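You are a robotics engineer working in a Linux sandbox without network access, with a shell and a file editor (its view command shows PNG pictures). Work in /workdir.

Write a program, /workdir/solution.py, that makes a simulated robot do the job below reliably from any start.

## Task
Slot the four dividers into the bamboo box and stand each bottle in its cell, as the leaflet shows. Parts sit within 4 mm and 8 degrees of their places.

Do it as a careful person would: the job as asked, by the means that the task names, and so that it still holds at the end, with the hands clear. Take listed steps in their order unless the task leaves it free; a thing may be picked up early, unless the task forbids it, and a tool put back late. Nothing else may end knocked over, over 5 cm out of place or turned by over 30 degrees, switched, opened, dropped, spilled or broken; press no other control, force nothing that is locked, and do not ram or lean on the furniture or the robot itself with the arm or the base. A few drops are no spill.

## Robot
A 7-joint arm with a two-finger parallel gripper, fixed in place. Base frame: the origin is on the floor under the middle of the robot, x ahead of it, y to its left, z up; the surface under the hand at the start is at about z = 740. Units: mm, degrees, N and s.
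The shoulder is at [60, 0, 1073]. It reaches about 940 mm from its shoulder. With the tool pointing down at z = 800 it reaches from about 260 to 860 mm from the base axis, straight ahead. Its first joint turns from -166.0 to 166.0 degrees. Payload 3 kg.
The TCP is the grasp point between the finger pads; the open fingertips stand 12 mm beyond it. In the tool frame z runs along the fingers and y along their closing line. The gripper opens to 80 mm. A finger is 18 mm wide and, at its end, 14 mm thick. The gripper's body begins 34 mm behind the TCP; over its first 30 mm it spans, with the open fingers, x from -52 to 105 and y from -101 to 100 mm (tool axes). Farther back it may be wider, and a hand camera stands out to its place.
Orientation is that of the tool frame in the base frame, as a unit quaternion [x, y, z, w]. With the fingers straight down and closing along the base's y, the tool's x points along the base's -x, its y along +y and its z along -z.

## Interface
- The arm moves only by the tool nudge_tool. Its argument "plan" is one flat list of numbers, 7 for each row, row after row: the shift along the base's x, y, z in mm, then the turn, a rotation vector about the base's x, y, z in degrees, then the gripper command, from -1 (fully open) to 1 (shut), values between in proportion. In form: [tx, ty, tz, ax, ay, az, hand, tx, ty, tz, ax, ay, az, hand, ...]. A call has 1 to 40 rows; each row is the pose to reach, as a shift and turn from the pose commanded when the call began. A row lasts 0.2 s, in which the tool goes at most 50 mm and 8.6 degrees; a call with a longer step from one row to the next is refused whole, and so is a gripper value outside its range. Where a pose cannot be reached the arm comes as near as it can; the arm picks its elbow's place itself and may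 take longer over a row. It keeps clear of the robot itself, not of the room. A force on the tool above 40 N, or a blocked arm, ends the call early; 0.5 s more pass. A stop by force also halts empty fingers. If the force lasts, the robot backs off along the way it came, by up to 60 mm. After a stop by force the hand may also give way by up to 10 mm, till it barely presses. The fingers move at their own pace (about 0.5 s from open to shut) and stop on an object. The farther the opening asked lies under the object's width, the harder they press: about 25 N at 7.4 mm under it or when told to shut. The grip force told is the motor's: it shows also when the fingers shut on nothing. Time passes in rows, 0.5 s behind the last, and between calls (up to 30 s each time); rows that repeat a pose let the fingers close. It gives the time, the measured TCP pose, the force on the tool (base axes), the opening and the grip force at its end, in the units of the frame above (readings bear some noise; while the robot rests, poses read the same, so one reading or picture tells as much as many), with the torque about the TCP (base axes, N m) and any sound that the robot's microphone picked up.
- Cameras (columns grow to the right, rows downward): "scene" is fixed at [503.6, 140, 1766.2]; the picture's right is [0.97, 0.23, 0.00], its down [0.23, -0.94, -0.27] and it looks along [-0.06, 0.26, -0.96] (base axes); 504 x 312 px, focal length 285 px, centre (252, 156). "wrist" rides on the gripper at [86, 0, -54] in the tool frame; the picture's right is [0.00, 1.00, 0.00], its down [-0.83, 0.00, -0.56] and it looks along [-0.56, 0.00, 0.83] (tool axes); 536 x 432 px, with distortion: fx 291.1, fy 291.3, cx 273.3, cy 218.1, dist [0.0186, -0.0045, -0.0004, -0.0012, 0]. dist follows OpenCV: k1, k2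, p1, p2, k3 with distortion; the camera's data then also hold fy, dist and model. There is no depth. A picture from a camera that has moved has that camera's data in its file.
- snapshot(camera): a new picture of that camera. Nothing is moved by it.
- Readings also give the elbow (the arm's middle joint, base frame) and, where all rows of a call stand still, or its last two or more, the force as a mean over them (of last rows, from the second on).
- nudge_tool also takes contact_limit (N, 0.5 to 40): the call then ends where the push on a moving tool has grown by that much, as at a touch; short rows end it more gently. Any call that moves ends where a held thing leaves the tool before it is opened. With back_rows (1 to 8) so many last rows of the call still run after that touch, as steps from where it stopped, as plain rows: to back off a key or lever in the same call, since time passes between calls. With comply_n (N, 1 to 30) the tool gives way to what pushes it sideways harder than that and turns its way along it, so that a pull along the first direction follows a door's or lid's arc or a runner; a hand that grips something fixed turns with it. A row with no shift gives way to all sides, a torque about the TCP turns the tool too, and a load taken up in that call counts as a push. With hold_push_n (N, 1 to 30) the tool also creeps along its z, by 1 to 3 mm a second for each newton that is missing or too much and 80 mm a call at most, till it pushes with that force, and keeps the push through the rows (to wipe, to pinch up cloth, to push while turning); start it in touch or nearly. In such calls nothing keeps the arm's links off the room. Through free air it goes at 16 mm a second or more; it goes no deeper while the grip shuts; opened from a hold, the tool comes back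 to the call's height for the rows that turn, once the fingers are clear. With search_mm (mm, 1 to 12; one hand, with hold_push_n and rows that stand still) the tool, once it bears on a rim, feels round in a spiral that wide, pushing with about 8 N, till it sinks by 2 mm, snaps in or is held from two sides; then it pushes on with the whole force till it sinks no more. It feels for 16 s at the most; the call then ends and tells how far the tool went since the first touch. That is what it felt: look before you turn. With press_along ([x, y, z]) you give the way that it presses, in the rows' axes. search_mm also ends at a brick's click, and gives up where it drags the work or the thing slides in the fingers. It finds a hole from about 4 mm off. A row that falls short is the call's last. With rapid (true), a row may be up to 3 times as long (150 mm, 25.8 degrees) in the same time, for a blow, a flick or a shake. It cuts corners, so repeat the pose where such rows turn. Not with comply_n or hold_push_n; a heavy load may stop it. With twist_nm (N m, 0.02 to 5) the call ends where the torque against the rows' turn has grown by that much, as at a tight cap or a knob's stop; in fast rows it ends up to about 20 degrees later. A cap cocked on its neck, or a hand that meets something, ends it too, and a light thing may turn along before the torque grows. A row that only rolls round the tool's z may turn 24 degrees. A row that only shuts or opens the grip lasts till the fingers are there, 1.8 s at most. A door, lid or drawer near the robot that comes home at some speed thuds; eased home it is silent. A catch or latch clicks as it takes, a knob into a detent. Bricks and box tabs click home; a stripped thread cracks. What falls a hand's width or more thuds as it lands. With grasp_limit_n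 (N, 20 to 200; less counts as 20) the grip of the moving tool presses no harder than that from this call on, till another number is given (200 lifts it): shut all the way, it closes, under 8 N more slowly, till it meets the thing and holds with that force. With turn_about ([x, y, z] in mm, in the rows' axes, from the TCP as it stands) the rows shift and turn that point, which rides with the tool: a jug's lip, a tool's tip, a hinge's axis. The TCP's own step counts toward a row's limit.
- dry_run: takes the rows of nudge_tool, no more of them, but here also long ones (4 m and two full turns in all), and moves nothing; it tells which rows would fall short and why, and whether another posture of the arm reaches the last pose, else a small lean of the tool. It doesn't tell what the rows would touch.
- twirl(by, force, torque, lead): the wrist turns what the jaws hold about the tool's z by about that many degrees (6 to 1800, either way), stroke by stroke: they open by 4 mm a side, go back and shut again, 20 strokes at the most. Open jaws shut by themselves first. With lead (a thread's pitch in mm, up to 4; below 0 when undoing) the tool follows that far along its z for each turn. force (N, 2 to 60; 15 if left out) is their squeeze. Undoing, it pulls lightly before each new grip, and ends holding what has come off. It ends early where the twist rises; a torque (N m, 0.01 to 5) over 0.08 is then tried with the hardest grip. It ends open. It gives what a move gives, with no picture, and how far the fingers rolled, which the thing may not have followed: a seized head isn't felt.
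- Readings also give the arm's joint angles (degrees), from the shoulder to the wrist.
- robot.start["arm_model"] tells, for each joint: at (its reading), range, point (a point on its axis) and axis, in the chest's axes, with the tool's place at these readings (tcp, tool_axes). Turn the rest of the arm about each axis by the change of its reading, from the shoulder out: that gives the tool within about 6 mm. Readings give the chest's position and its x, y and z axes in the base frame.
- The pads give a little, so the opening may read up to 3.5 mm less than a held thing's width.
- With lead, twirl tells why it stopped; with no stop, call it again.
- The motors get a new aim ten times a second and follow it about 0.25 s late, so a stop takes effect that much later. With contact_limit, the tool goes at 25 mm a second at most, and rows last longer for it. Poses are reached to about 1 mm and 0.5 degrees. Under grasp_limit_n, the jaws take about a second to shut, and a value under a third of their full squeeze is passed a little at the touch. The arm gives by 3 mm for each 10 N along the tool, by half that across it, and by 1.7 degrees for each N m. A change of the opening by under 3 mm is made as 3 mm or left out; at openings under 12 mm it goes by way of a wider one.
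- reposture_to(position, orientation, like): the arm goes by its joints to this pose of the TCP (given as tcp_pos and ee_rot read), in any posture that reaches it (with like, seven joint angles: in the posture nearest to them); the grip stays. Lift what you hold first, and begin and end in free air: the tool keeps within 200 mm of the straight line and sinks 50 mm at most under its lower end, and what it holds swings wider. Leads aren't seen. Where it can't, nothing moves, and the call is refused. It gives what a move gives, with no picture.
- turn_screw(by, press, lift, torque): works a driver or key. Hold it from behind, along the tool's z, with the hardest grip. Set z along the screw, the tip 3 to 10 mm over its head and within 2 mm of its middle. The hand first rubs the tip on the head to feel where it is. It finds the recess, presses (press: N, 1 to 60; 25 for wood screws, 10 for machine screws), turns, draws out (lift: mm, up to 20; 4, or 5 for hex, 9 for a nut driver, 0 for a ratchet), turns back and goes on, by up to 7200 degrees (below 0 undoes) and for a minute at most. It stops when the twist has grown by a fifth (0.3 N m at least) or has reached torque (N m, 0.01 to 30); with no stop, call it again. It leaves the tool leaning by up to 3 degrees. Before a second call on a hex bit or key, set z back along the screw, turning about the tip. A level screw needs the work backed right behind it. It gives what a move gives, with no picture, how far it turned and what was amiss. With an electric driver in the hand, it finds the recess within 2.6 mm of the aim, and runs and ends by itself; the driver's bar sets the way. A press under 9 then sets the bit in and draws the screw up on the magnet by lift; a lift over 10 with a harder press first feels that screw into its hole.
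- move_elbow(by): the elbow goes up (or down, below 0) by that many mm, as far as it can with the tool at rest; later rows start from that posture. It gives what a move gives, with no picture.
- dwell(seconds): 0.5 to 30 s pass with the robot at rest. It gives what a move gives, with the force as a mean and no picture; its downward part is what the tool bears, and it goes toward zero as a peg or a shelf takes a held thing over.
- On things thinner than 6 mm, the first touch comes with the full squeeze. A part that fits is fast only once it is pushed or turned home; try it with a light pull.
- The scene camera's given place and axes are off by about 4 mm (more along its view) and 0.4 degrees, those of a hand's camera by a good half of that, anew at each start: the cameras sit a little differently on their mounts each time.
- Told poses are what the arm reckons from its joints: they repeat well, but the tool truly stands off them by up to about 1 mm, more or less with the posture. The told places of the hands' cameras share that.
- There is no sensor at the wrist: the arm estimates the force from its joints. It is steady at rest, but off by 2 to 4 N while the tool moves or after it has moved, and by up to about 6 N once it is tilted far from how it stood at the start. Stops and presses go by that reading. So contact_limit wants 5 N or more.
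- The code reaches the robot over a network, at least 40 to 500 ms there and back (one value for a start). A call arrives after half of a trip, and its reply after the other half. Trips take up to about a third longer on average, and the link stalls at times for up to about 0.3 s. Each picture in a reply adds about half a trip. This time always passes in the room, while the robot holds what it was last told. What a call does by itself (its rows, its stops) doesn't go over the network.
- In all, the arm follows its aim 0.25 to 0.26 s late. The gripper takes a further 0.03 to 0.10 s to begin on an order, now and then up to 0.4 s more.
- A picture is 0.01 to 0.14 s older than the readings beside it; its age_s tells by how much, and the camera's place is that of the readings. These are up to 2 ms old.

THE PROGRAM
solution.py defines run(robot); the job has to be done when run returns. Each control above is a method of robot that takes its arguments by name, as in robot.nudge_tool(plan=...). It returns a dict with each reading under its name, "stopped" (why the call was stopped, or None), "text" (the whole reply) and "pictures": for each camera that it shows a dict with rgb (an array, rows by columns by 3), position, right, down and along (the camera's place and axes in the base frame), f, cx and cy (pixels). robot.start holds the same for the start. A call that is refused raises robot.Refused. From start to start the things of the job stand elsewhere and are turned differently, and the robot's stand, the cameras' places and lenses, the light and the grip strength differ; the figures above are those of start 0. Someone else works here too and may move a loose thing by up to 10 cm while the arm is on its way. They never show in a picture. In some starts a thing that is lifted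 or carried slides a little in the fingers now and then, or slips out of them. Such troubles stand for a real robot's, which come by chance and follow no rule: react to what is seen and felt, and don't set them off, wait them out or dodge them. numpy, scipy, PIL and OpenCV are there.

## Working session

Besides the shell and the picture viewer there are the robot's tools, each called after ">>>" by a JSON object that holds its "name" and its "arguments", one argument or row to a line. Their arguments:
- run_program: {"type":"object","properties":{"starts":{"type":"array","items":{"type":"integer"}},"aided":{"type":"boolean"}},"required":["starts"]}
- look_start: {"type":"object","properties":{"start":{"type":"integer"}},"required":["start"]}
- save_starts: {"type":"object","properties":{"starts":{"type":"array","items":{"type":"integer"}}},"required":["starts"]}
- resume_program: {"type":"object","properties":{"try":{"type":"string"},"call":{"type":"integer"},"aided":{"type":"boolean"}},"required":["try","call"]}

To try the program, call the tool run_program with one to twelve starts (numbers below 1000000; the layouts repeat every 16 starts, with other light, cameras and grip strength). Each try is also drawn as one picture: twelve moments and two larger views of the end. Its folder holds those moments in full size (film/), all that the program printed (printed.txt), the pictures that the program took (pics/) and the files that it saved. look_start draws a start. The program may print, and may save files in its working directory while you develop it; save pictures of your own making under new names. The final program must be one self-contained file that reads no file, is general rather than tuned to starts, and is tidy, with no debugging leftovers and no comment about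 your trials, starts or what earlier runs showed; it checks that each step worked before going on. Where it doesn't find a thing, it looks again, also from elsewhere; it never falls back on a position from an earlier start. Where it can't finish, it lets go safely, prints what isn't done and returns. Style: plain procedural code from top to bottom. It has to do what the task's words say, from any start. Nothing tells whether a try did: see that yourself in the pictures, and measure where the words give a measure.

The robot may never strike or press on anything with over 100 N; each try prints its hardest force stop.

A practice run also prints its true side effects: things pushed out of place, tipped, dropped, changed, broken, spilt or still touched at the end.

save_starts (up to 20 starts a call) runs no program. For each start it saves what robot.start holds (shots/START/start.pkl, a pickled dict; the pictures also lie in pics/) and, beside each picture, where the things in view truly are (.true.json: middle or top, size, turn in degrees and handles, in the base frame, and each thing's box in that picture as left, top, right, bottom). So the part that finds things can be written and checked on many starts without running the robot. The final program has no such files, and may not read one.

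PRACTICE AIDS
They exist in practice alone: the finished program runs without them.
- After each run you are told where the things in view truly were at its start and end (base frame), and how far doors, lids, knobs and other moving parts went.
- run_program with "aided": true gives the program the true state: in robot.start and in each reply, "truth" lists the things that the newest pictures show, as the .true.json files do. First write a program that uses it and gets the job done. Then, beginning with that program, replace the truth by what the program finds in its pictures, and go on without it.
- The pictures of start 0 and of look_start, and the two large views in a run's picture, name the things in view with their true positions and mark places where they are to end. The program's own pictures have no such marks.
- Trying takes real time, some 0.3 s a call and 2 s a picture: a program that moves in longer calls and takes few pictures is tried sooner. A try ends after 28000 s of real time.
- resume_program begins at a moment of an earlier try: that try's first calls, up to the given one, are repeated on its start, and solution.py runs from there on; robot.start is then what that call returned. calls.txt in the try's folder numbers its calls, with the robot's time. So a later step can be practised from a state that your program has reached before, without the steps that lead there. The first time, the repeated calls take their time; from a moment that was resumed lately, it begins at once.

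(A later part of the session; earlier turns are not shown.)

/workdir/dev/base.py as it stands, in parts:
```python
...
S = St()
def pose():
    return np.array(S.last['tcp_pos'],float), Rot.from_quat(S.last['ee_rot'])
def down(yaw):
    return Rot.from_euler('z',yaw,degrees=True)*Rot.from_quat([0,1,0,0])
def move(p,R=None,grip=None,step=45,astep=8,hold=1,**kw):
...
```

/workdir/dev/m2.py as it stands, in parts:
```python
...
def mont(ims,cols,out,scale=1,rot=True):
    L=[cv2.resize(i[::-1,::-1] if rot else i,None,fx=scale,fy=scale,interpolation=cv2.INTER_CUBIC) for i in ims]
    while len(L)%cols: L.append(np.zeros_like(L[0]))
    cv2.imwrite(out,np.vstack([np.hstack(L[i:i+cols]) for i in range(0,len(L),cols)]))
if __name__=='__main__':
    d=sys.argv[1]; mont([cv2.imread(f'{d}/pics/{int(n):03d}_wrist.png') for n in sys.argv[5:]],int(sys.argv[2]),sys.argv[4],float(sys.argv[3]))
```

View /workdir/dev/a.png

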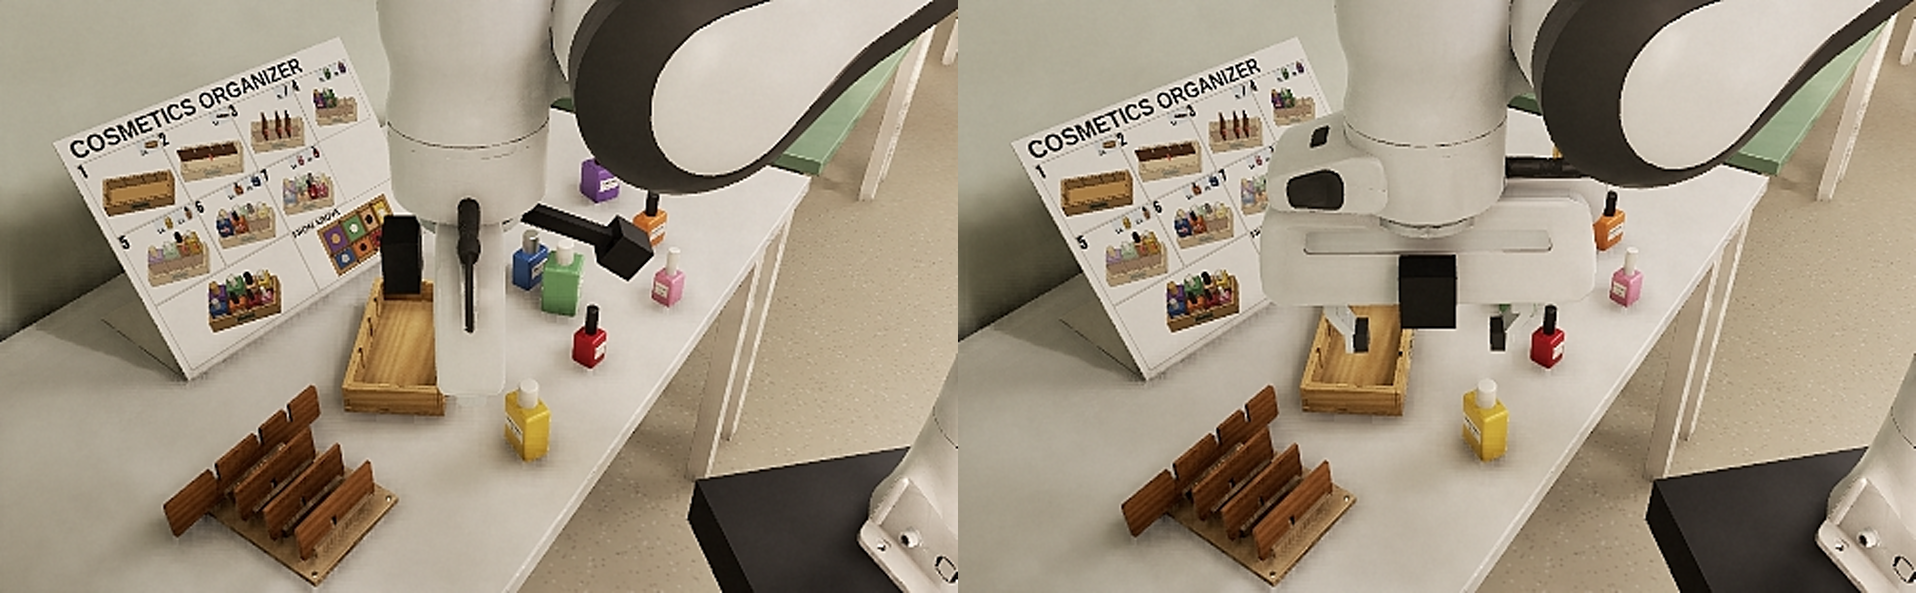

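View /workdir/dev/b.png

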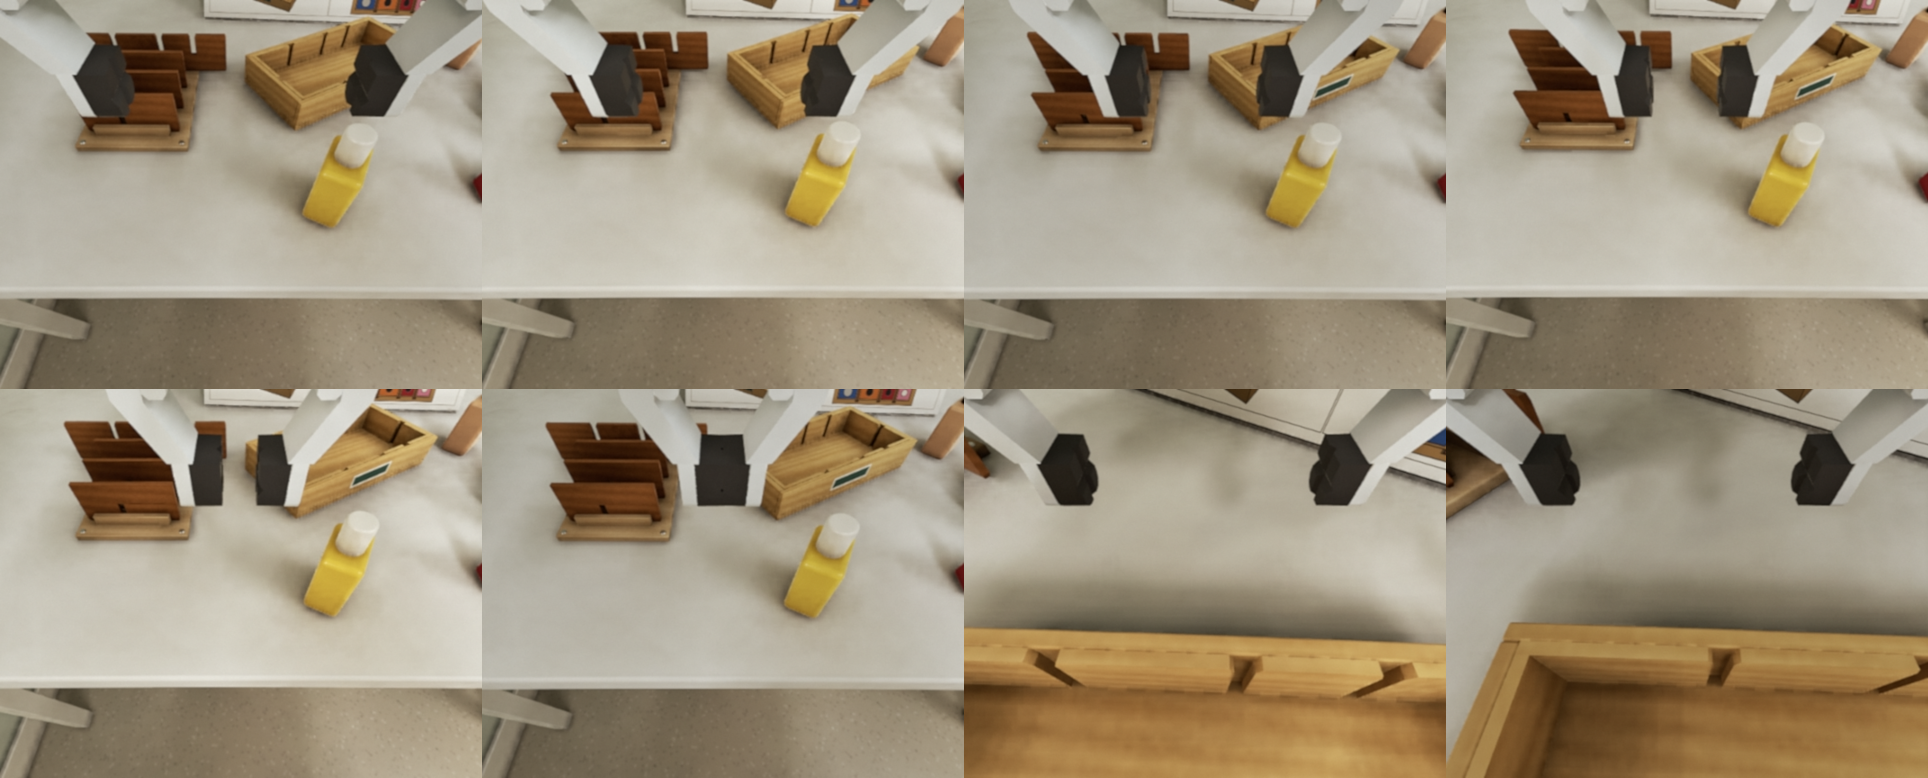

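```bash
cd /workdir; cat > dev/core0.py <<'E'
import numpy as np, cv2
from scipy.spatial.transform import Rotation as Rot
from scipy.optimize import least_squares
from scipy.ndimage import gaussian_filter1d
def frame(x,y,z,yaw=0.):
    return motion([x,y,z,0,0,yaw])
def motion(v):
    T=np.eye(4); T[:3,:3]=Rot.from_rotvec(np.radians(v[3:])).as_matrix(); T[:3,3]=v[:3]; return T
def carry(T,p): return np.asarray(p,float)@T[:3,:3].T+T[:3,3]
inv=np.linalg.inv
def make_view(pic):
    rgb=pic['rgb'].astype(np.float32)
    px=rgb[::4,::4].reshape(-1,3); hi=px.max(1); pale=px[(hi-px.min(1)<0.3*hi)&(hi<250)]
    white=np.median(pale[pale.sum(1)>=np.percentile(pale.sum(1),55)],0)
    T=np.eye(4); T[:3,:3]=Rot.from_matrix(np.array([pic['right'],pic['down'],pic['along']]).T).as_matrix(); T[:3,3]=pic['position']
    return dict(rgb=rgb/white,told=T,cam=T,f=np.array([pic['f'],pic.get('fy',pic['f'])]),c=np.array([pic['cx'],pic['cy']]),dist=pic.get('dist',np.zeros(5)),white=white)
def pixels(v,p):
    q=p[...,:2]/np.maximum(p[...,2:],1); x,y=q[...,0],q[...,1]; k1,k2,p1,p2,k3=v['dist']
    r2=np.minimum(x*x+y*y,2.); g=1+r2*(k1+r2*(k2+r2*k3))
    return np.stack([x*g+2*p1*x*y+p2*(r2+2*x*x),y*g+p1*(r2+2*y*y)+2*p2*x*y],-1)*v['f']+v['c']
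def project(v,p): return pixels(v,carry(inv(v['cam']),p))
def sample(img,uv):
    uv=uv.astype(np.float32)
    return cv2.remap(img,uv[...,0],uv[...,1],cv2.INTER_LINEAR,borderMode=cv2.BORDER_REPLICATE)
E
cat > dev/col.py <<'E'
import sys,pickle,json; sys.path.insert(0,'dev')
from core0 import *
import itertools
names=['perfume','cleanser','foundation','sunscreen','cologne','hair oil','red','pink','box','div']
out={n:[] for n in names}
order=['box','div','div','div','div','perfume','cleanser','foundation','sunscreen','cologne','hair oil','red','pink']
for s in range(16):
    d=pickle.load(open(f'shots/{s}/start.pkl','rb'))
    th=json.load(open(f'shots/{s}/pics/000_scene.true.json'))['things']
    for cam in ('wrist',):
        v=make_view(d['pictures'][cam]); hsv=cv2.cvtColor(v['rgb'],cv2.COLOR_RGB2HSV)
        print(s,v['white'],end=' ')
        for n,t in zip(order,th):
            a,b,h=t['size']; T=frame(*t['centre'][:2],t['foot_top_z'][0],t['yaw'])
            if n not in('box','div'): h=h-34
            P=np.array(list(itertools.product((-a/2+2,a/2-2),(-b/2+2,b/2-2),(3,h))))
            uv=project(v,carry(T,P))
            if uv.min()<0 or uv[:,0].max()>535 or uv[:,1].max()>290: continue
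            m=np.zeros(hsv.shape[:2],np.uint8); cv2.fillConvexPoly(m,cv2.convexHull(uv.astype(np.int32)),1)
            px=hsv[(m>0)&(hsv[...,1]>0.2)&(hsv[...,2]>0.15)]
            if len(px)<30: continue
            px[:,0]=(px[:,0]+90)%360-90
            out[n].append(np.r_[s,np.percentile(px,[15,50,85],axis=0).T.ravel()])
print()
np.set_printoptions(precision=2,suppress=True,linewidth=150)
for n in names: print(n); print(np.array(out[n])[:8])
E
python3 dev/col.py
```

```text
0 [213. 203. 188.] 1 [196. 189. 174.] 2 [229. 225. 211.] 3 [216. 198. 178.] 4 [202. 197. 193.] 5 [201. 195. 184.] 6 [188. 183. 176.] 7 [178. 176. 170.] 8 [184. 183. 162.] 9 [200. 185. 168.] 10 [203. 193. 181.] 11 [239. 215. 192.] 12 [210. 207. 198.] 13 [186. 182. 173.] 14 [214. 208. 197.] 15 [233. 226. 207.] 
perfume
[[  0.   -86.76 -82.63  33.77   0.37   0.51   0.69   0.26   0.38   0.49]
 [  3.   -84.53 -82.01 -19.15   0.44   0.47   0.54   0.33   0.45   0.56]
 [ 11.   -88.48 -80.38  36.97   0.37   0.48   0.66   0.5    0.73   0.85]
 [ 15.   -88.67  34.81 268.59   0.41   0.46   0.55   0.44   0.58   0.83]]
cleanser
[[  0.   104.86 112.81 116.98   0.24   0.32   0.35   0.45   0.59   0.74]
 [  3.    84.69 109.92 114.91   0.24   0.34   0.38   0.53   0.63   0.77]
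 [  5.   111.45 118.7  121.49   0.24   0.27   0.32   0.62   0.72   0.85]
 [  6.   107.58 117.09 120.8    0.26   0.34   0.38   0.45   0.66   0.75]
 [  7.   114.68 119.94 124.43   0.34   0.37   0.41   0.3    0.37   0.45]
 [  9.   108.26 119.73 123.63   0.3    0.32   0.34   0.46   0.61   0.72]
 [ 12.    99.96 104.57 113.84   0.3    0.33   0.35   0.5    0.64   0.72]
 [ 13.   103.03 115.29 120.87   0.23   0.35   0.4    0.28   0.4    0.77]]
foundation
[[ 2.   28.46 30.87 33.13  0.28  0.34  0.41  0.68  0.91  0.99]
 [ 3.   27.44 29.35 32.4   0.36  0.45  0.5   0.6   0.74  0.91]
 [ 5.   26.3  27.52 28.82  0.4   0.46  0.49  0.56  0.74  0.83]
 [ 6.   27.17 29.55 33.36  0.28  0.41  0.47  0.55  0.78  1.  ]
 [ 7.   26.8  29.5  31.94  0.35  0.44  0.49  0.39  0.55  0.8 ]
 [ 9.   25.66 27.81 30.8   0.34  0.44  0.46  0.7   0.89  1.01]
 [10.   27.36 30.33 33.47  0.29  0.38  0.46  0.56  0.83  0.93]
 [12.   27.2  29.46 33.06  0.34  0.46  0.5   0.67  0.83  0.95]]
sunscreen
[[ 0.   41.28 46.48 50.7   0.35  0.63  0.67  0.75  0.93  1.06]
 [ 4.   42.56 45.07 48.47  0.37  0.63  0.71  0.65  0.82  0.93]
 [ 7.   46.27 48.83 51.37  0.35  0.52  0.7   0.76  0.89  0.98]
 [11.   42.64 47.11 50.67  0.38  0.62  0.66  0.81  0.94  1.03]
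 [13.   40.15 42.19 44.22  0.43  0.65  0.75  0.52  0.68  0.83]
 [14.   43.57 46.89 49.65  0.5   0.66  0.68  0.81  0.91  0.98]
 [15.   42.16 44.66 46.67  0.53  0.67  0.7   0.69  0.85  0.96]]
cologne
[[  0.   218.97 219.87 221.83   0.44   0.62   0.66   0.5    0.69   0.84]
 [  3.   217.72 219.25 220.99   0.41   0.55   0.66   0.43   0.55   0.73]
 [  5.   219.2  220.16 221.98   0.43   0.63   0.66   0.45   0.6    0.71]
 [  6.   218.49 220.59 225.12   0.31   0.56   0.69   0.27   0.46   0.77]
 [  7.   218.75 220.16 222.01   0.48   0.63   0.72   0.45   0.59   0.69]
 [ 10.   219.56 220.63 222.67   0.43   0.59   0.64   0.48   0.61   0.7 ]
 [ 11.   219.49 220.36 223.5    0.33   0.53   0.6    0.48   0.65   0.82]
 [ 12.   218.24 219.72 222.07   0.35   0.5    0.65   0.35   0.49   0.65]]
hair oil
[[ 0.   22.59 23.81 24.82  0.36  0.77  0.84  0.48  0.62  0.72]
 [ 3.   24.31 27.13 29.26  0.41  0.71  0.8   0.52  0.9   0.97]
 [ 7.   22.9  24.55 26.11  0.45  0.76  0.82  0.42  0.58  0.72]
 [11.   22.42 23.88 26.99  0.34  0.72  0.79  0.43  0.73  0.85]
 [12.   21.93 22.97 26.52  0.49  0.76  0.79  0.48  0.72  0.9 ]
 [13.   22.08 23.68 25.1   0.5   0.77  0.84  0.37  0.54  0.75]]
red
[[ 1.   -3.19 -0.71  3.78  0.42  0.75  0.81  0.36  0.66  0.86]
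 [ 5.   -3.5  -0.17  4.26  0.35  0.68  0.85  0.29  0.5   0.65]
 [12.   -2.21  1.55 15.32  0.33  0.67  0.85  0.33  0.55  0.74]
 [13.   -4.54 -3.1  -0.55  0.4   0.8   0.89  0.39  0.63  0.81]
 [14.   -2.16  1.29  6.76  0.35  0.68  0.8   0.38  0.61  0.8 ]]
pink
[[  2.   -31.95 -27.7  -24.24   0.23   0.28   0.32   0.91   1.     1.06]
 [  5.   -29.98 -23.86 -16.47   0.24   0.3    0.36   0.77   0.94   1.05]
 [  6.   -24.83 -17.85  -7.84   0.26   0.35   0.4    0.68   0.83   0.97]
 [  7.   -21.48 -18.5  -11.63   0.32   0.43   0.47   0.36   0.5    0.67]
 [ 10.   -18.93 -15.47  -0.49   0.28   0.39   0.43   0.54   0.74   0.85]
 [ 11.   -28.05 -22.84 -18.43   0.23   0.26   0.33   0.92   0.97   1.03]
 [ 12.   -16.23  -8.26   5.02   0.26   0.38   0.42   0.6    0.76   0.9 ]
 [ 13.   -18.65 -13.27  -7.2    0.27   0.42   0.46   0.5    0.69   0.82]]
box
[[11.   32.57 35.82 39.99  0.44  0.52  0.61  0.62  0.84  0.95]]
div
[[ 1.   25.43 26.83 30.06  0.49  0.74  0.8   0.38  0.51  0.59]
 [ 8.   20.93 25.36 27.93  0.74  0.85  0.91  0.2   0.29  0.37]
 [ 8.   21.02 25.41 27.96  0.66  0.84  0.9   0.21  0.3   0.41]
 [ 8.   25.48 26.43 28.11  0.68  0.74  0.81  0.4   0.54  0.6 ]]
```

```bash
cd /workdir; cat >> dev/core0.py <<'E'
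def block_edges(lo,hi,eye,r=0.,n=12,only=None):
    lo,hi=np.array(lo,float),np.array(hi,float); out=[]
    for a in range(3):
        b,c=(a+1)%3,(a+2)%3
        for sb in(-1,1):
            for sc in(-1,1):
                q=np.array([hi[b]-r if sb>0 else lo[b]+r, hi[c]-r if sc>0 else lo[c]+r]); e=eye[[b,c]]-q
                fb,fc=sb*e[0]>r,sc*e[1]>r
                sil=fb!=fc
                nn=np.array([-e[1],e[0]])/np.linalg.norm(e)
                if nn@[sb,sc]<0: nn=-nn
                k=r/np.linalg.norm(e); nn=nn*np.sqrt(1-k*k)+k*e/np.linalg.norm(e)
                P=np.zeros((n,3)); P[:,a]=np.linspace(lo[a]+r+1.5,hi[a]-r-1.5,n); P[:,[b,c]]=q+r*nn
                t=np.zeros((n,3)); t[:,a]=1; o=np.zeros((n,3)); o[:,[b,c]]=nn
                out.append((P,t,o,np.full(n,1 if sil else (2 if fb and r==0 else 0))))
    return [np.concatenate(z) for z in zip(*out)]
def hidden(eye,P,T,lo,hi):
    Ti=inv(T); e=carry(Ti,eye); d=carry(Ti,P)-e; d[np.abs(d)<1e-9]=1e-9
    a,b=(np.array(lo)-e)/d,(np.array(hi)-e)/d
    near,far=np.minimum(a,b).max(1),np.maximum(a,b).min(1)
    return (near<far)&(near<0.995)&(far>0)
def search(v,uv,nrm,reach,hue=None):
    s=np.arange(-reach-2,reach+2.01,0.5); tan=nrm[:,::-1]*[1,-1]
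    g=uv[:,None]+s[None,:,None]*nrm[:,None]
    prof=sum(sample(v['rgb'],g+k*tan[:,None]) for k in(-1.2,0,1.2))/3
    gr=gaussian_filter1d(prof,1.5,axis=1,order=1,mode='nearest')
    st=np.linalg.norm(gr,axis=2)*2
    sc=st*np.exp(-0.5*(s/reach)**2)
    sc[:,1:-1]*=(st[:,1:-1]>=st[:,2:])&(st[:,1:-1]>=st[:,:-2]); sc[:,:4]=0; sc[:,-4:]=0
    i=np.clip(sc.argmax(1),1,len(s)-2); k=np.arange(len(uv))
    a,b,c=st[k,i-1],st[k,i],st[k,i+1]
    off=s[i]+0.25*(a-c)/np.minimum(a-2*b+c,-1e-9)
    return off,sc[k,i]
def bundle(views,model,x0,sig,reaches=(10,6,4,3,2,2),draw=None):
    """model(x,view)->cam,P,t,o,valid"""
    x=np.array(x0,float); x0=x.copy()
    for reach in reaches:
        obs=[]
        for v in views:
            cam,P,t,o,ok=model(x,v); v['cam']=cam
            uv=project(v,P); tt=project(v,P+t*.5)-uv; tt/=np.linalg.norm(tt,axis=1)[:,None]+1e-9; nrm=tt[:,::-1]*[1,-1]
            ok=ok&(uv[:,0]>6)&(uv[:,0]<529)&(uv[:,1]>6)&(uv[:,1]<425)&~((uv[:,1]>292)&(np.abs(uv[:,0]-270)>95))
            off,st=search(v,uv,nrm,reach); ok&=st>0.02
            obs.append((ok,(uv+off[:,None]*nrm)[ok],nrm[ok]))
        def res(x):
            R=[]
            for v,(ok,q,n) in zip(views,obs):
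                cam,P,*_=model(x,v); v['cam']=cam
                R.append(((project(v,P[ok])-q)*n).sum(1))
            return np.concatenate(R)
        for it in range(3):
            r=res(x); J=np.array([(res(x+1e-3*e)-r)/1e-3 for e in np.eye(len(x))]).T
            w=1/(1+(r/(0.2*reach))**2)
            H=J.T@(J*w[:,None])+np.diag(1/np.array(sig)**2); x=x-np.linalg.solve(H,J.T@(w*r)+(x-x0)/np.array(sig)**2)
    r=res(x); print('n',len(r),'mad',np.median(np.abs(r)).round(3))
    if draw:
        ims=[]
        for v,(ok,q,n) in zip(views,obs):
            cam,P,*_=model(x,v); v['cam']=cam
            im=cv2.resize(np.clip(v['rgb']*200,0,255).astype(np.uint8)[:,:,::-1],None,fx=2,fy=2,interpolation=cv2.INTER_CUBIC)
            for a,b in zip(project(v,P[ok]),q):
                cv2.circle(im,tuple(int(z) for z in a*2+1),1,(255,0,0) if np.linalg.norm(a-b)<1 else (0,0,255),-1)
            ims.append(im)
        from m2 import mont
        mont(ims[:4],2,draw,0.9)
    return x,np.sqrt(np.diag(inv(H)))
E
cat > dev/ba.py <<'E'
import sys,pickle; sys.path.insert(0,'dev')
from core0 import *
np.set_printoptions(precision=2,suppress=True,linewidth=150)
LOG=pickle.load(open('runs/005_start12/log.pkl','rb'))
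V=[make_view(r['pictures']['wrist']) for t,r in LOG if t=='box']
L2=pickle.load(open('runs/003_start12/log.pkl','rb'))
V2=[make_view(r['pictures']['wrist']) for t,r in L2 if t=='box']
def model(x,v):
    cam=v['told']@motion(x[:6]); T=frame(*x[6:10]); eye=carry(inv(T),cam[:3,3]); a,b,h,ai,bi=x[10:15]
    P,t,o,k=block_edges([-a,-b,0],[a,b,h],eye,n=24); ok=k==1
    P2,t2,o2,k2=block_edges([-ai,-bi,0],[ai,bi,h],eye,n=24); ok2=(P2[:,2]>h-.01)
    return cam,carry(T,np.r_[P,P2]),np.r_[t,t2]@T[:3,:3].T,None,np.r_[ok,ok2]
x0=[0]*6+[418,485,740,-15,105.5,56.5,38,95.5,46.5]
for W in (V,V+V2,V[::2],V[1::2]):
  for ds in (1e-3,3):
    x,s=bundle(W,model,x0,[3,3,3,.4,.4,.4,9,9,.3 if ds>1 else 3,9]+[ds]*5,draw='dev/a.png'); print(x)
print(s)
E
python3 dev/ba.py
```

```text
n 1646 mad 0.243
[  2.41   1.36   3.78  -0.12   0.06  -0.1  417.6  485.34 740.54 -14.75 105.5   56.5   38.    95.5   46.5 ]
n 1648 mad 0.204
[  2.51   0.71   1.54  -0.17   0.03  -0.05 417.59 485.33 740.01 -14.8  106.99  57.09  37.91  96.86  47.05]
n 2490 mad 0.262
[  2.29   0.99   4.38  -0.12   0.08  -0.06 417.57 485.36 739.88 -14.77 105.5   56.5   38.    95.5   46.5 ]
n 2484 mad 0.208
[  2.66   0.63   5.57  -0.18  -0.02   0.05 417.58 485.34 740.04 -14.92 105.11  56.07  37.52  95.23  46.21]
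n 943 mad 0.226
[  2.68   1.72   3.04  -0.13  -0.01  -0.12 417.48 485.39 741.41 -14.72 105.5   56.5   38.    95.5   46.5 ]
n 942 mad 0.194
[  2.71   1.     0.81  -0.16  -0.01  -0.1  417.48 485.37 740.01 -14.75 107.14  57.13  38.48  96.83  47.12]
n 699 mad 0.21
[  2.23   1.95   3.05  -0.11   0.09  -0.06 417.68 485.34 741.44 -14.8  105.5   56.5   38.    95.5   46.5 ]
n 702 mad 0.17
[  2.27   0.37   1.2   -0.23   0.09  -0.02 417.67 485.3  740.01 -14.82 107.21  57.22  37.73  97.19  47.15]
[0.89 0.48 2.46 0.07 0.22 0.32 0.04 0.05 0.3  0.38 1.1  0.59 0.67 1.   0.49]
```

View /workdir/dev/a.png

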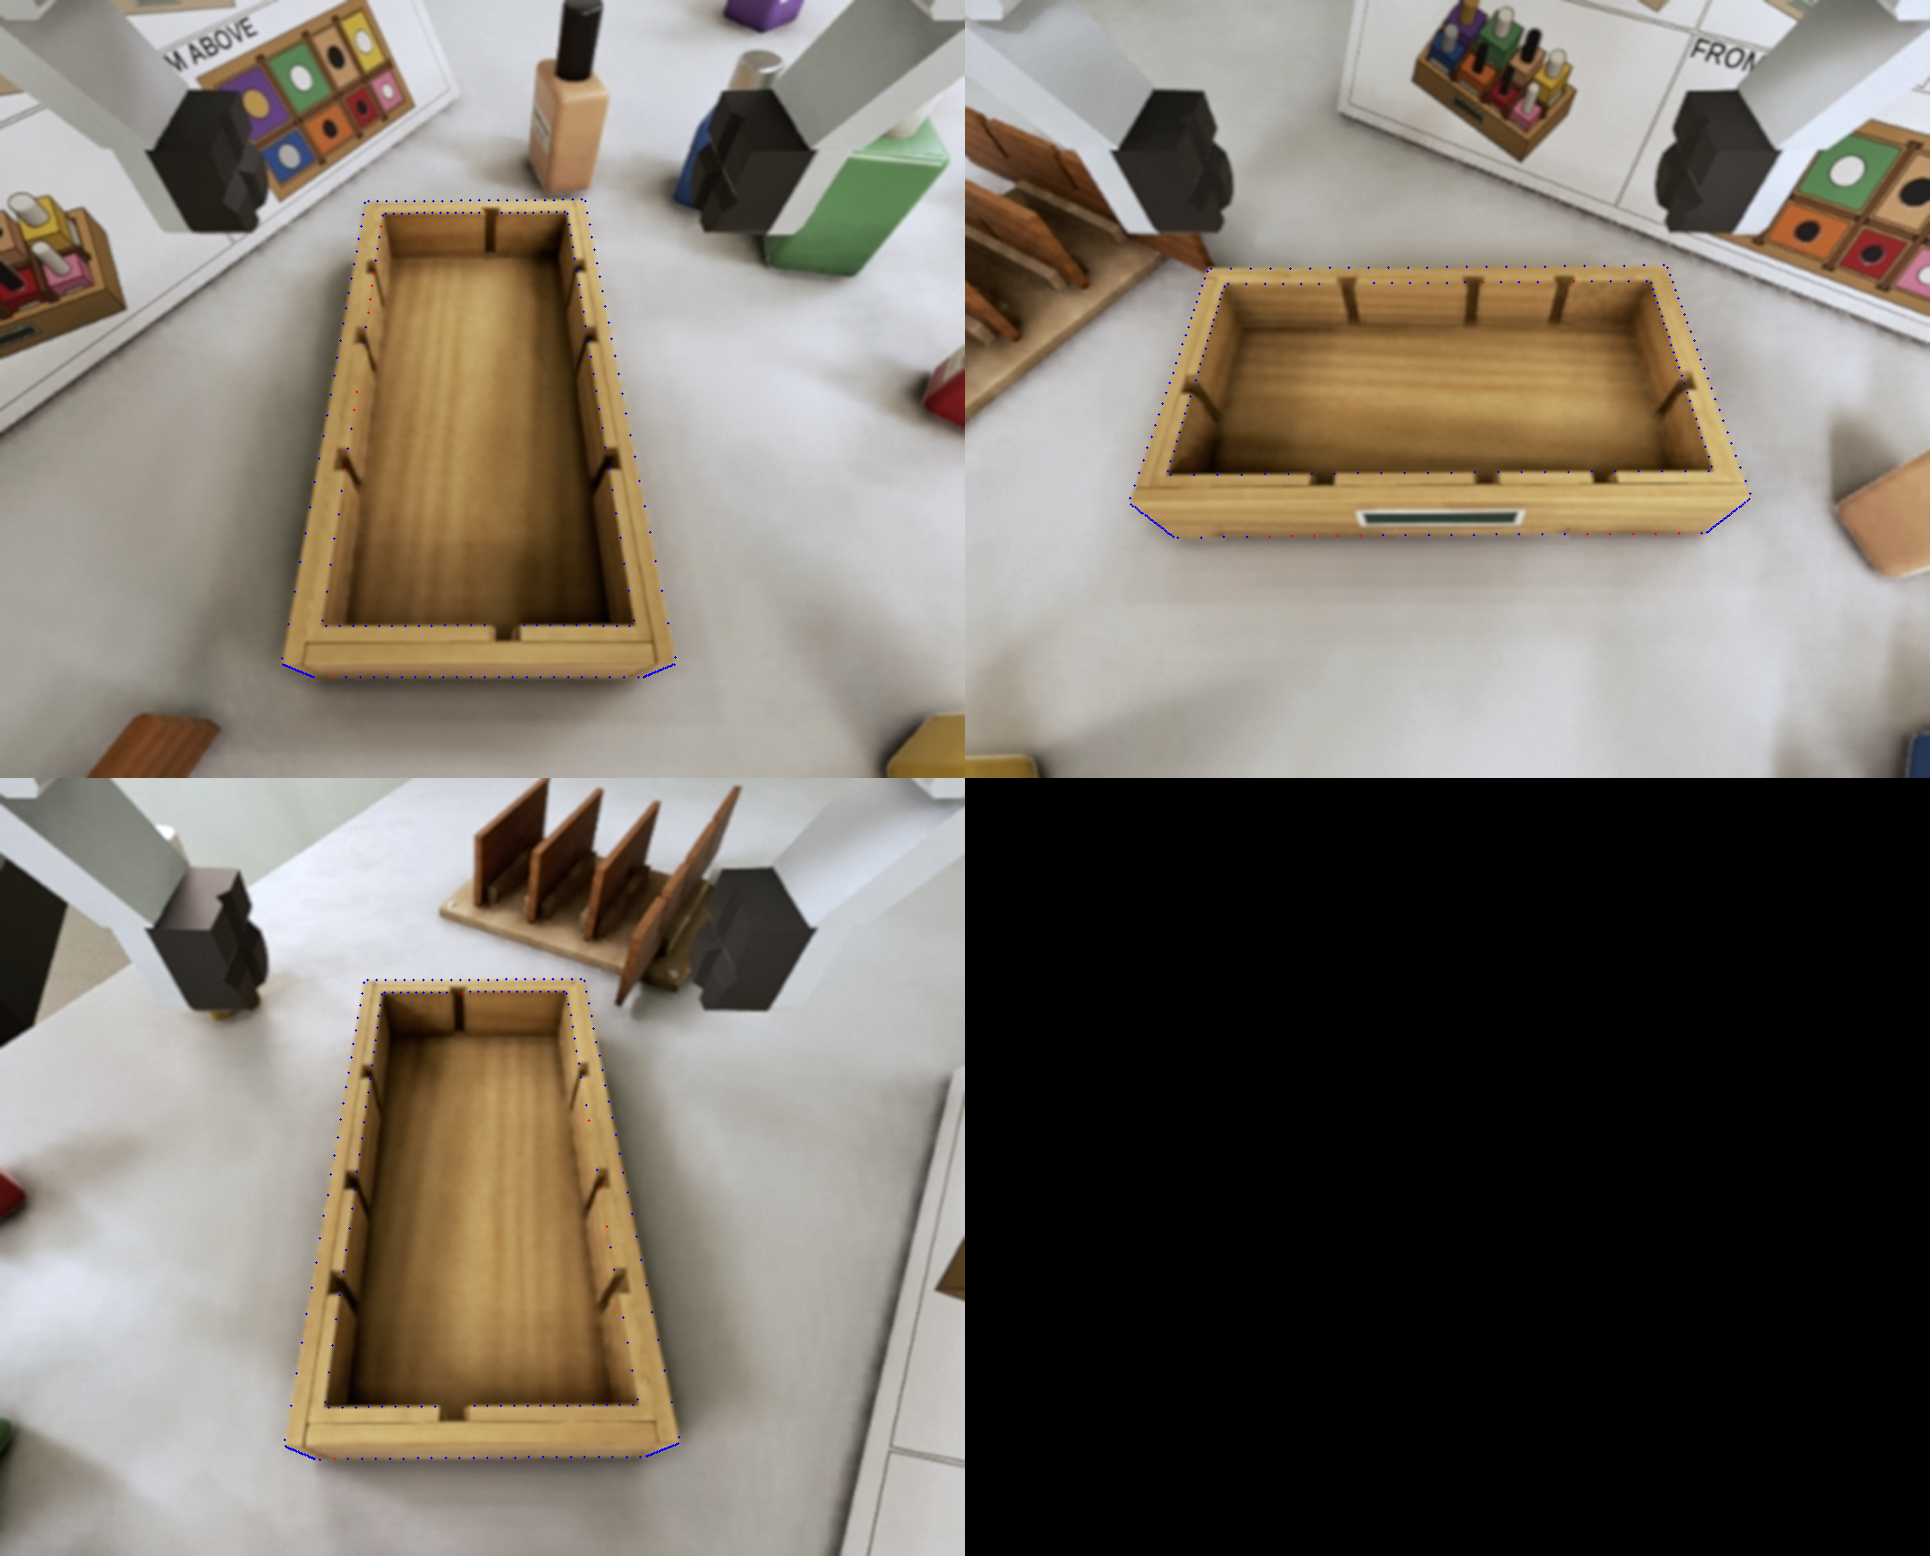

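```bash
cd /workdir; cat > dev/ba2.py <<'E'
import sys,pickle; sys.path.insert(0,'dev')
from core0 import *
np.set_printoptions(precision=2,suppress=True,linewidth=150)
LOG=pickle.load(open('runs/005_start12/log.pkl','rb'))
M=motion([2.35,0.95,4.4,-0.12,0.08,-0.06])
V=[make_view(r['pictures']['wrist']) for t,r in LOG if t=='bot']
B={'perfume':([746,139,109],47,47,88,60,12),'cleanser':([476,275,153],47,47,98,72,11),'foundation':([582,385,178],47,31,96,64,9),'sunscreen':([243,377,18],47,31,90,68,10),
'cologne':([537,303,130],47,31,78,54,11),'hairoil':([597,112,125],47,31,84,54,8),'red':([365,271,128],31,31,80,48,7),'pink':([462,134,-147],31,31,80,48,7)}
def cap_edges(r,z0,z1,eye):
    a=np.arctan2(eye[1],eye[0]); d=np.arccos(r/np.hypot(*eye[:2])); out=[]
    for s in(-1,1):
        n=np.array([np.cos(a+s*d),np.sin(a+s*d),0]); out.append((r*n+np.outer(np.linspace(z0+3,z1-3,8),[0,0,1]),np.tile([0,0,1.],(8,1))))
    b=a+np.pi+np.linspace(-1,1,6); out.append((np.c_[(r-.4)*np.cos(b),(r-.4)*np.sin(b),np.full(6,z1-.4)],np.c_[-np.sin(b),np.cos(b),0*b]))
    return [np.concatenate(z) for z in zip(*out)]
for name,(p,a,b,H,h,r) in B.items():
    def model(x,v):
        cam=v['told']@M; T=frame(x[0],x[1],740,x[2]); eye=carry(inv(T),cam[:3,3]); a,b,h,rad,cr,H=x[3:]
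        P,t,o,k=block_edges([-a/2,-b/2,0],[a/2,b/2,h],eye,r=rad,n=8); ok=(k==1)&~hidden(eye,P,np.eye(4),[-cr,-cr,h],[cr,cr,H])
        P2,t2=cap_edges(cr,h,H,eye)
        W=carry(T,np.r_[P,P2]); ok=np.r_[ok,np.ones(len(P2),bool)]
        for n2,(q,a2,b2,H2,h2,r2) in B.items():
            if n2!=name:
                T2=frame(q[0],q[1],740,q[2]); ok&=~hidden(cam[:3,3],W,T2,[-a2/2-2,-b2/2-2,0],[a2/2+2,b2/2+2,h2+3])&~hidden(cam[:3,3],W,T2,[-r2,-r2,0],[r2,r2,H2+3])
        ok&=np.linalg.norm(eye)<420
        return cam,W,np.r_[t,t2]@T[:3,:3].T,None,ok
    x,s=bundle(V,model,[*p,a,b,h,3,r,H],[5,5,5,2,2,9,2,3,.3],reaches=(6,6,4,3,2,2)); print(name,x)
E
python3 dev/ba2.py
cat > dev/rect.py <<'E'
import sys,pickle; sys.path.insert(0,'dev')
from core0 import *
LOG=pickle.load(open('runs/005_start12/log.pkl','rb')); L2=pickle.load(open('runs/003_start12/log.pkl','rb'))
M=motion([2.35,0.95,4.4,-0.12,0.08,-0.06])
def rect(r,T,u,v,ur,vr,k=6):
    w=make_view(r['pictures']['wrist']); w['cam']=w['told']@M
    a,b=np.meshgrid(np.arange(ur[0],ur[1],1/k),np.arange(vr[1],vr[0],-1/k))
    P=a[...,None]*np.array(u)+b[...,None]*np.array(v)
    im=np.clip(sample(w['rgb'],project(w,carry(T,P)))**0.8*220,0,255).astype(np.uint8)[:,:,::-1].copy()
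    for x in range(int(np.ceil(ur[0]/10))*10,ur[1],10):
        X=int((x-ur[0])*k); cv2.line(im,(X,0),(X,8),(255,0,0)); cv2.putText(im,str(x),(X+1,18),0,.33,(255,0,0))
    for y in range(int(np.ceil(vr[0]/10))*10,vr[1],10):
        Y=int((vr[1]-y)*k); cv2.line(im,(0,Y),(8,Y),(255,0,0)); cv2.putText(im,str(y),(9,Y+3),0,.33,(255,0,0))
    return im
if __name__=='__main__':
    Tb=frame(417.57,485.36,740,-14.8)
    box=[r for t,r in L2 if t=='box']; rack=[r for t,r in L2 if t=='rack']
    ims=[rect(box[2],Tb@frame(0,0,38),[1,0,0],[0,1,0],(-110,110),(-60,0)),
         rect(box[1],Tb@frame(0,46.5,0),[1,0,0],[0,0,1],(-110,110),(-2,44)),
         rect(rack[0],frame(254.6,664.6,740,-45)@frame(0,-2.5,0),[1,0,0],[0,0,1],(-110,110),(0,60)),
         rect(rack[0],frame(226.3,636.3,740,-45)@frame(0,-2.5,0),[1,0,0],[0,0,1],(-110,110),(0,60))]
    cv2.imwrite('dev/a.png',np.vstack(ims))
E
python3 dev/rect.py
```

```text
n 246 mad 0.227
perfume [745.52 139.51 109.18  45.68  46.12  57.07   3.94  11.59  87.77]
n 518 mad 0.32
cleanser [475.91 275.19 153.56  46.99  47.39  71.75   5.15  11.2   97.74]
n 256 mad 0.268
foundation [581.35 385.56 177.31  47.1   30.46  61.79   5.14   9.86  95.84]
n 240 mad 0.322
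sunscreen [242.41 377.45  17.69  46.5   30.41  64.97   3.7   10.59  89.86]
n 421 mad 0.355
cologne [536.99 303.6  130.38  46.83  30.17  51.81   4.77  10.77  77.86]
n 435 mad 0.272
hairoil [597.12 112.41 124.97  46.31  30.14  49.82   4.82   8.27  84.  ]
n 670 mad 0.327
red [364.69 271.11 127.03  30.13  29.86  44.13   4.72   6.92  79.94]
n 496 mad 0.437
pink [ 461.67  133.84 -147.25   30.17   29.92   43.36    3.59    7.51   79.84]
```

View /workdir/dev/a.png

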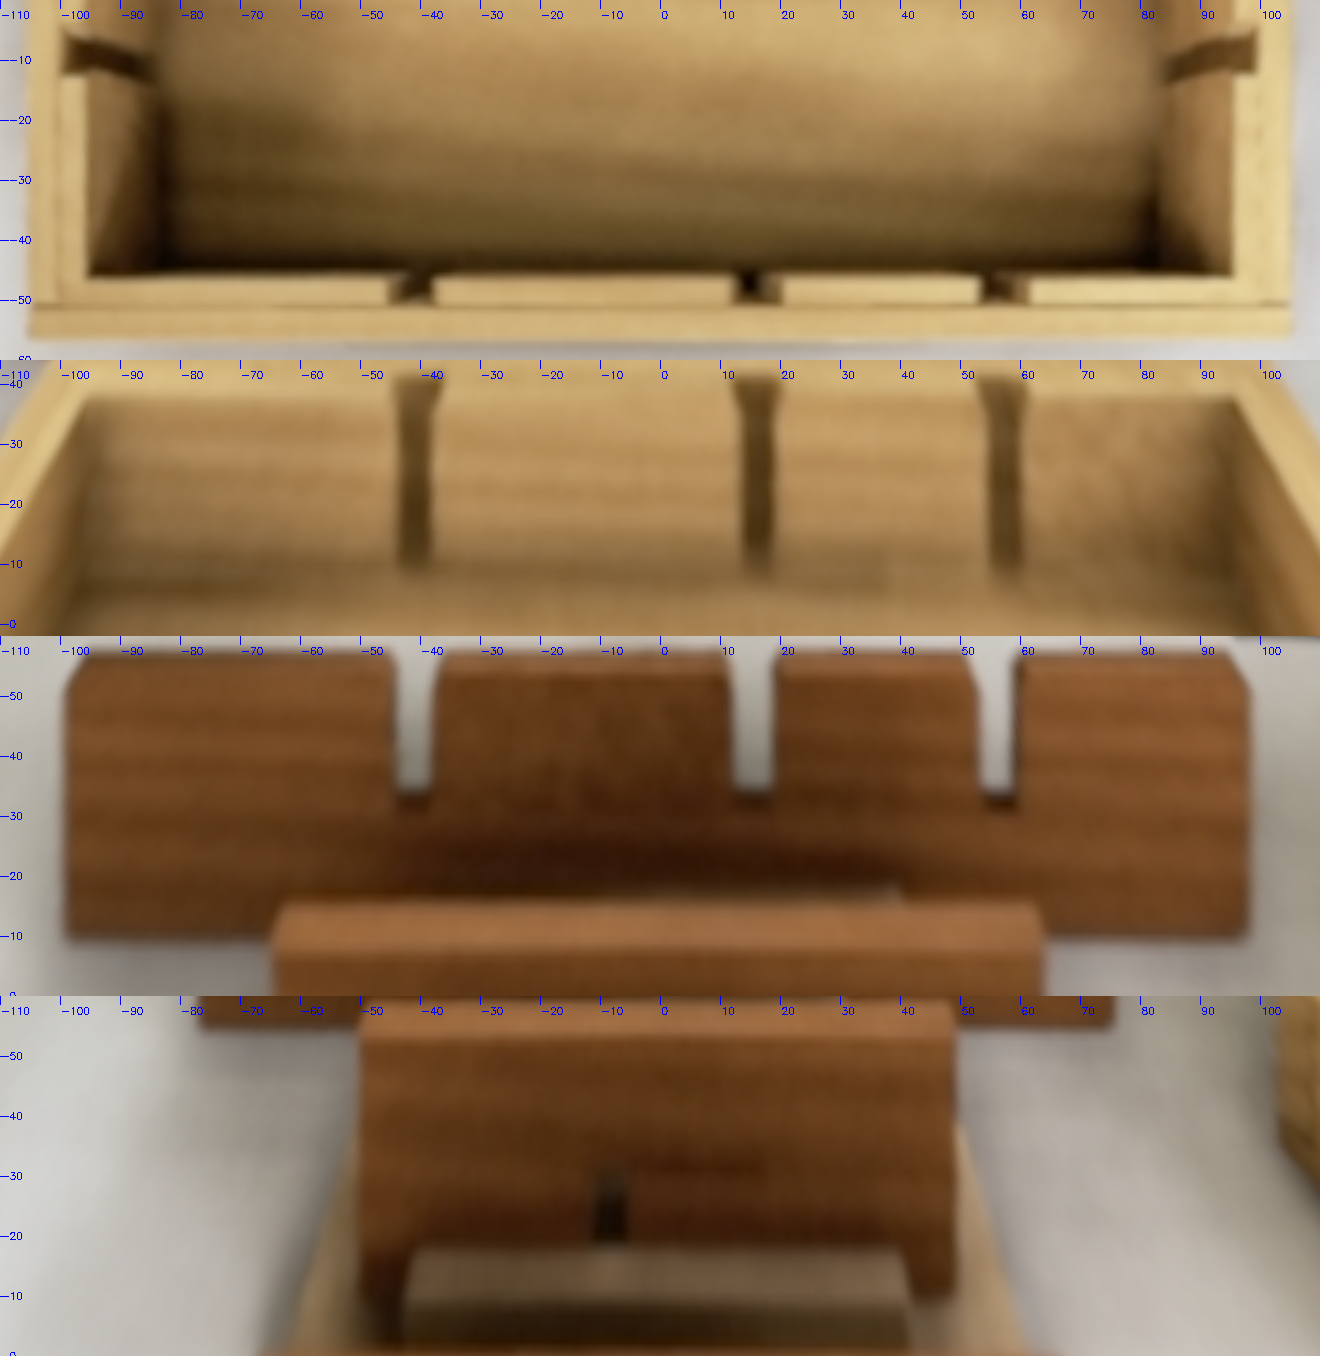

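```bash
cd /workdir; cat dev/base.py > solution.py; cat >> solution.py <<'E'
def run(robot):
    S.robot=robot; S.last=robot.start; S.grip=-1
    def at(r,az,z): return np.array([60+r*np.cos(np.radians(az)),r*np.sin(np.radians(az)),z])
    def rep(tag,p,R):
        q,Q=pose(); print(tag,(q-p).round(1),np.round(np.degrees((Q*R.inv()).magnitude()),1),S.last['joint angles'],S.last['elbow'],S.last['stopped'],S.last['time'],[l for l in S.last['text'].split('\n') if 'short' in l])
    for rad in (500,620,740):
        p=at(rad,5,930)
        for roll in (60,170,200,215,230,245,170,60,-80,-110,-125,-140,-155,-60):
            R=down(5+roll); move(p,R); rep((rad,roll),p,R)
    for rad,pitch,roll in [(780,0,0),(795,0,0),(803,0,0),(850,20,0),(865,20,0),(780,0,90),(850,-20,180),(865,-20,180)]:
        p=at(rad,-2,830); R=down(-2+roll)*Rot.from_euler('y',-pitch,degrees=True); move(p,R); rep((rad,pitch,roll),p,R)
E
```

```text
(no output)
```

>>> {"name": "run_program", "arguments": {
  "starts": [13]
}}

```text
start 13: the program ran to its end; ended at 127 s after 50 calls; force stops 0; side effects: none; picture: runs/006_start13/film.png
truly, at the start (base frame, mm): bamboo box middle [56.0, 531.0, 759.0], turned -60.0 degrees; long divider middle [42.0, 806.0, 771.0], turned -45.0 degrees; short divider middle [14.0, 778.0, 771.0], turned -45.0 degrees; short divider middle [-14.0, 750.0, 771.0], turned -45.0 degrees; short divider middle [-42.0, 721.0, 771.0], turned -45.0 degrees; perfume bottle middle [149.0, 627.0, 784.0], turned 63.0 degrees; cleanser bottle middle [592.0, 463.0, 789.0], turned -104.0 degrees; foundation bottle middle [231.0, 589.0, 788.0], turned -136.0 degrees; sunscreen bottle middle [397.0, 218.0, 785.0], turned -10.0 degrees; cologne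 bottle middle [367.0, 449.0, 779.0], turned -130.0 degrees; hair oil bottle middle [483.0, 349.0, 782.0], turned -108.0 degrees; nail polish bottle middle [310.0, 483.0, 780.0], turned 21.0 degrees; nail polish bottle middle [359.0, 364.0, 780.0], turned 163.0 degrees; leaflet middle [435.0, 805.0, 873.0], turned -52.0 degrees
truly, at the end (base frame, mm): bamboo box middle [56.0, 531.0, 759.0], turned -60.0 degrees; long divider middle [42.0, 806.0, 771.0], turned -45.0 degrees; short divider middle [14.0, 778.0, 771.0], turned -45.0 degrees; short divider middle [-14.0, 750.0, 771.0], turned -45.0 degrees; short divider middle [-42.0, 721.0, 771.0], turned -45.0 degrees; perfume bottle middle [149.0, 627.0, 784.0], turned 63.0 degrees; cleanser bottle middle [592.0, 463.0, 789.0], turned -104.0 degrees; foundation bottle middle [231.0, 589.0, 788.0], turned -136.0 degrees; sunscreen bottle middle [397.0, 218.0, 785.0], turned -10.0 degrees; cologne bottle middle [367.0, 449.0, 779.0], turned -130.0 degrees; hair oil bottle middle [483.0, 349.0, 782.0], turned -108.0 degrees; nail polish bottle middle [310.0, 483.0, 780.0], turned 21.0 degrees; nail polish bottle middle [359.0, 364.0, 780.0], turned 163.0 degrees; soap middle [1025.0, -177.0, 750.0], turned -55.0 degrees; ball of twine middle [1103.0, 212.0, 775.0], turned -50.0 degrees
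.2, -209.1] [330.9, 71.1, 1241.0] None 83.5 []
(740, 215) [-0.4 -0.1  0.5] 0.3 [-6.6, 43.9, 16.3, 75.7, -12.5, 62.2, -208.8] [337.0, -9.1, 1245.9] None 85.0 []
(740, 230) [-0.2 -0.3  0.1] 0.2 [-30.5, 58.4, 56.4, 73.3, -48.0, 72.3, -208.9] [347.1, -89.0, 1199.9] None 86.6 []
(740, 245) [ 0.1 -0.9  0. ] 7.7 [-37.7, 87.5, 95.7, 71.2, -89.6, 95.9, -208.7] [360.0, -128.0, 1095.1] None 88.1 ['out of reach, approached as far as the arm can: row 2 (row 2: joint 7 at its end (1 is at the shoulder); short by 1.0 mm and 8.0 degrees)']
(740, 170) [-0.4  0.9 -0.3] 0.3 [-37.6, 84.3, 91.7, 70.8, -84.9, 93.5, -141.4] [359.0, -126.0, 1107.2] None 90.9 []
(740, 60) [ 0.  -0.3  0.2] 0.2 [-37.5, 82.4, 89.4, 70.7, -82.7, 92.2, -31.8] [359.1, -124.9, 1113.9] None 94.7 []
(740, -80) [ 0.1  0.1 -0.3] 0.2 [-37.4, 78.9, 84.9, 71.0, -77.9, 89.0, 107.7] [357.1, -124.1, 1127.1] None 99.3 []
(740, -110) [ 0.4 -0.1  0.7] 0.2 [-10.8, 45.1, 22.4, 75.4, -17.7, 62.7, 118.7] [338.9, -20.8, 1241.9] None 101.3 []
(740, -125) [-0.4  0.7 -0.9] 0.3 [17.0, 44.1, -16.9, 75.8, 13.4, 61.9, 118.5] [330.8, 57.9, 1245.0] None 102.8 []
(740, -140) [-0.2 -0.4  0.4] 0.3 [40.3, 58.5, -56.3, 72.9, 47.7, 72.8, 119.0] [327.9, 137.0, 1199.1] None 104.4 []
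(740, -155) [-0.6  0.3  0.3] 7.6 [47.5, 87.2, -95.4, 71.0, 89.3, 96.2, 118.8] [334.0, 177.0, 1096.1] None 106.0 ['out of reach, approached as far as the arm can: row 2 (row 2: joint 7 at its end (1 is at the shoulder); short by 0.0 mm and 8.0 degrees)']
(740, -60) [-0.3 -1.  -0.6] 0.5 [48.0, 83.1, -90.2, 71.6, 83.9, 92.0, 31.2] [331.1, 177.7, 1111.2] None 109.2 []
(780, 0, 0) [1.  0.  1.1] 0.5 [29.1, 86.5, -77.6, 53.1, 79.3, 82.1, -20.9] [375.9, 83.1, 1075.0] None 112.4 []
(795, 0, 0) [-0.1  0.8 -1.2] 0.2 [23.3, 87.5, -76.8, 43.5, 78.9, 82.7, -17.2] [383.2, 51.1, 1068.1] None 114.3 []
(803, 0, 0) [-0.2 -0.6  0.3] 0.3 [16.9, 88.8, -76.7, 32.6, 78.0, 83.9, -13.2] [385.8, 15.1, 1061.1] None 115.5 []
(850, 20, 0) [0.1 0.5 0. ] 0.4 [25.4, 89.0, -73.6, 47.2, 85.0, 60.3, -20.9] [379.9, 64.1, 1055.0] None 117.1 []
(865, 20, 0) [-0.2 -0.2  0. ] 0.2 [17.2, 91.6, -74.6, 32.9, 82.8, 60.8, -14.6] [385.0, 17.0, 1042.0] None 118.5 []
(780, 0, 90) [0.6 0.  0.6] 0.1 [27.9, 82.1, -69.6, 53.7, 71.2, 78.7, -110.4] [376.0, 79.9, 1088.0] None 121.9 []
(850, -20, 180) [-0.7 -0.3 -0.8] 0.4 [24.7, 84.7, -64.6, 48.8, 75.7, 55.7, -200.9] [379.9, 64.9, 1066.9] None 125.3 []
(865, -20, 180) [0.1 0.4 0.7] 0.5 [14.9, 89.0, -65.1, 30.9, 72.8, 59.1, -193.5] [385.1, 8.9, 1044.1] None 126.7 []
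```

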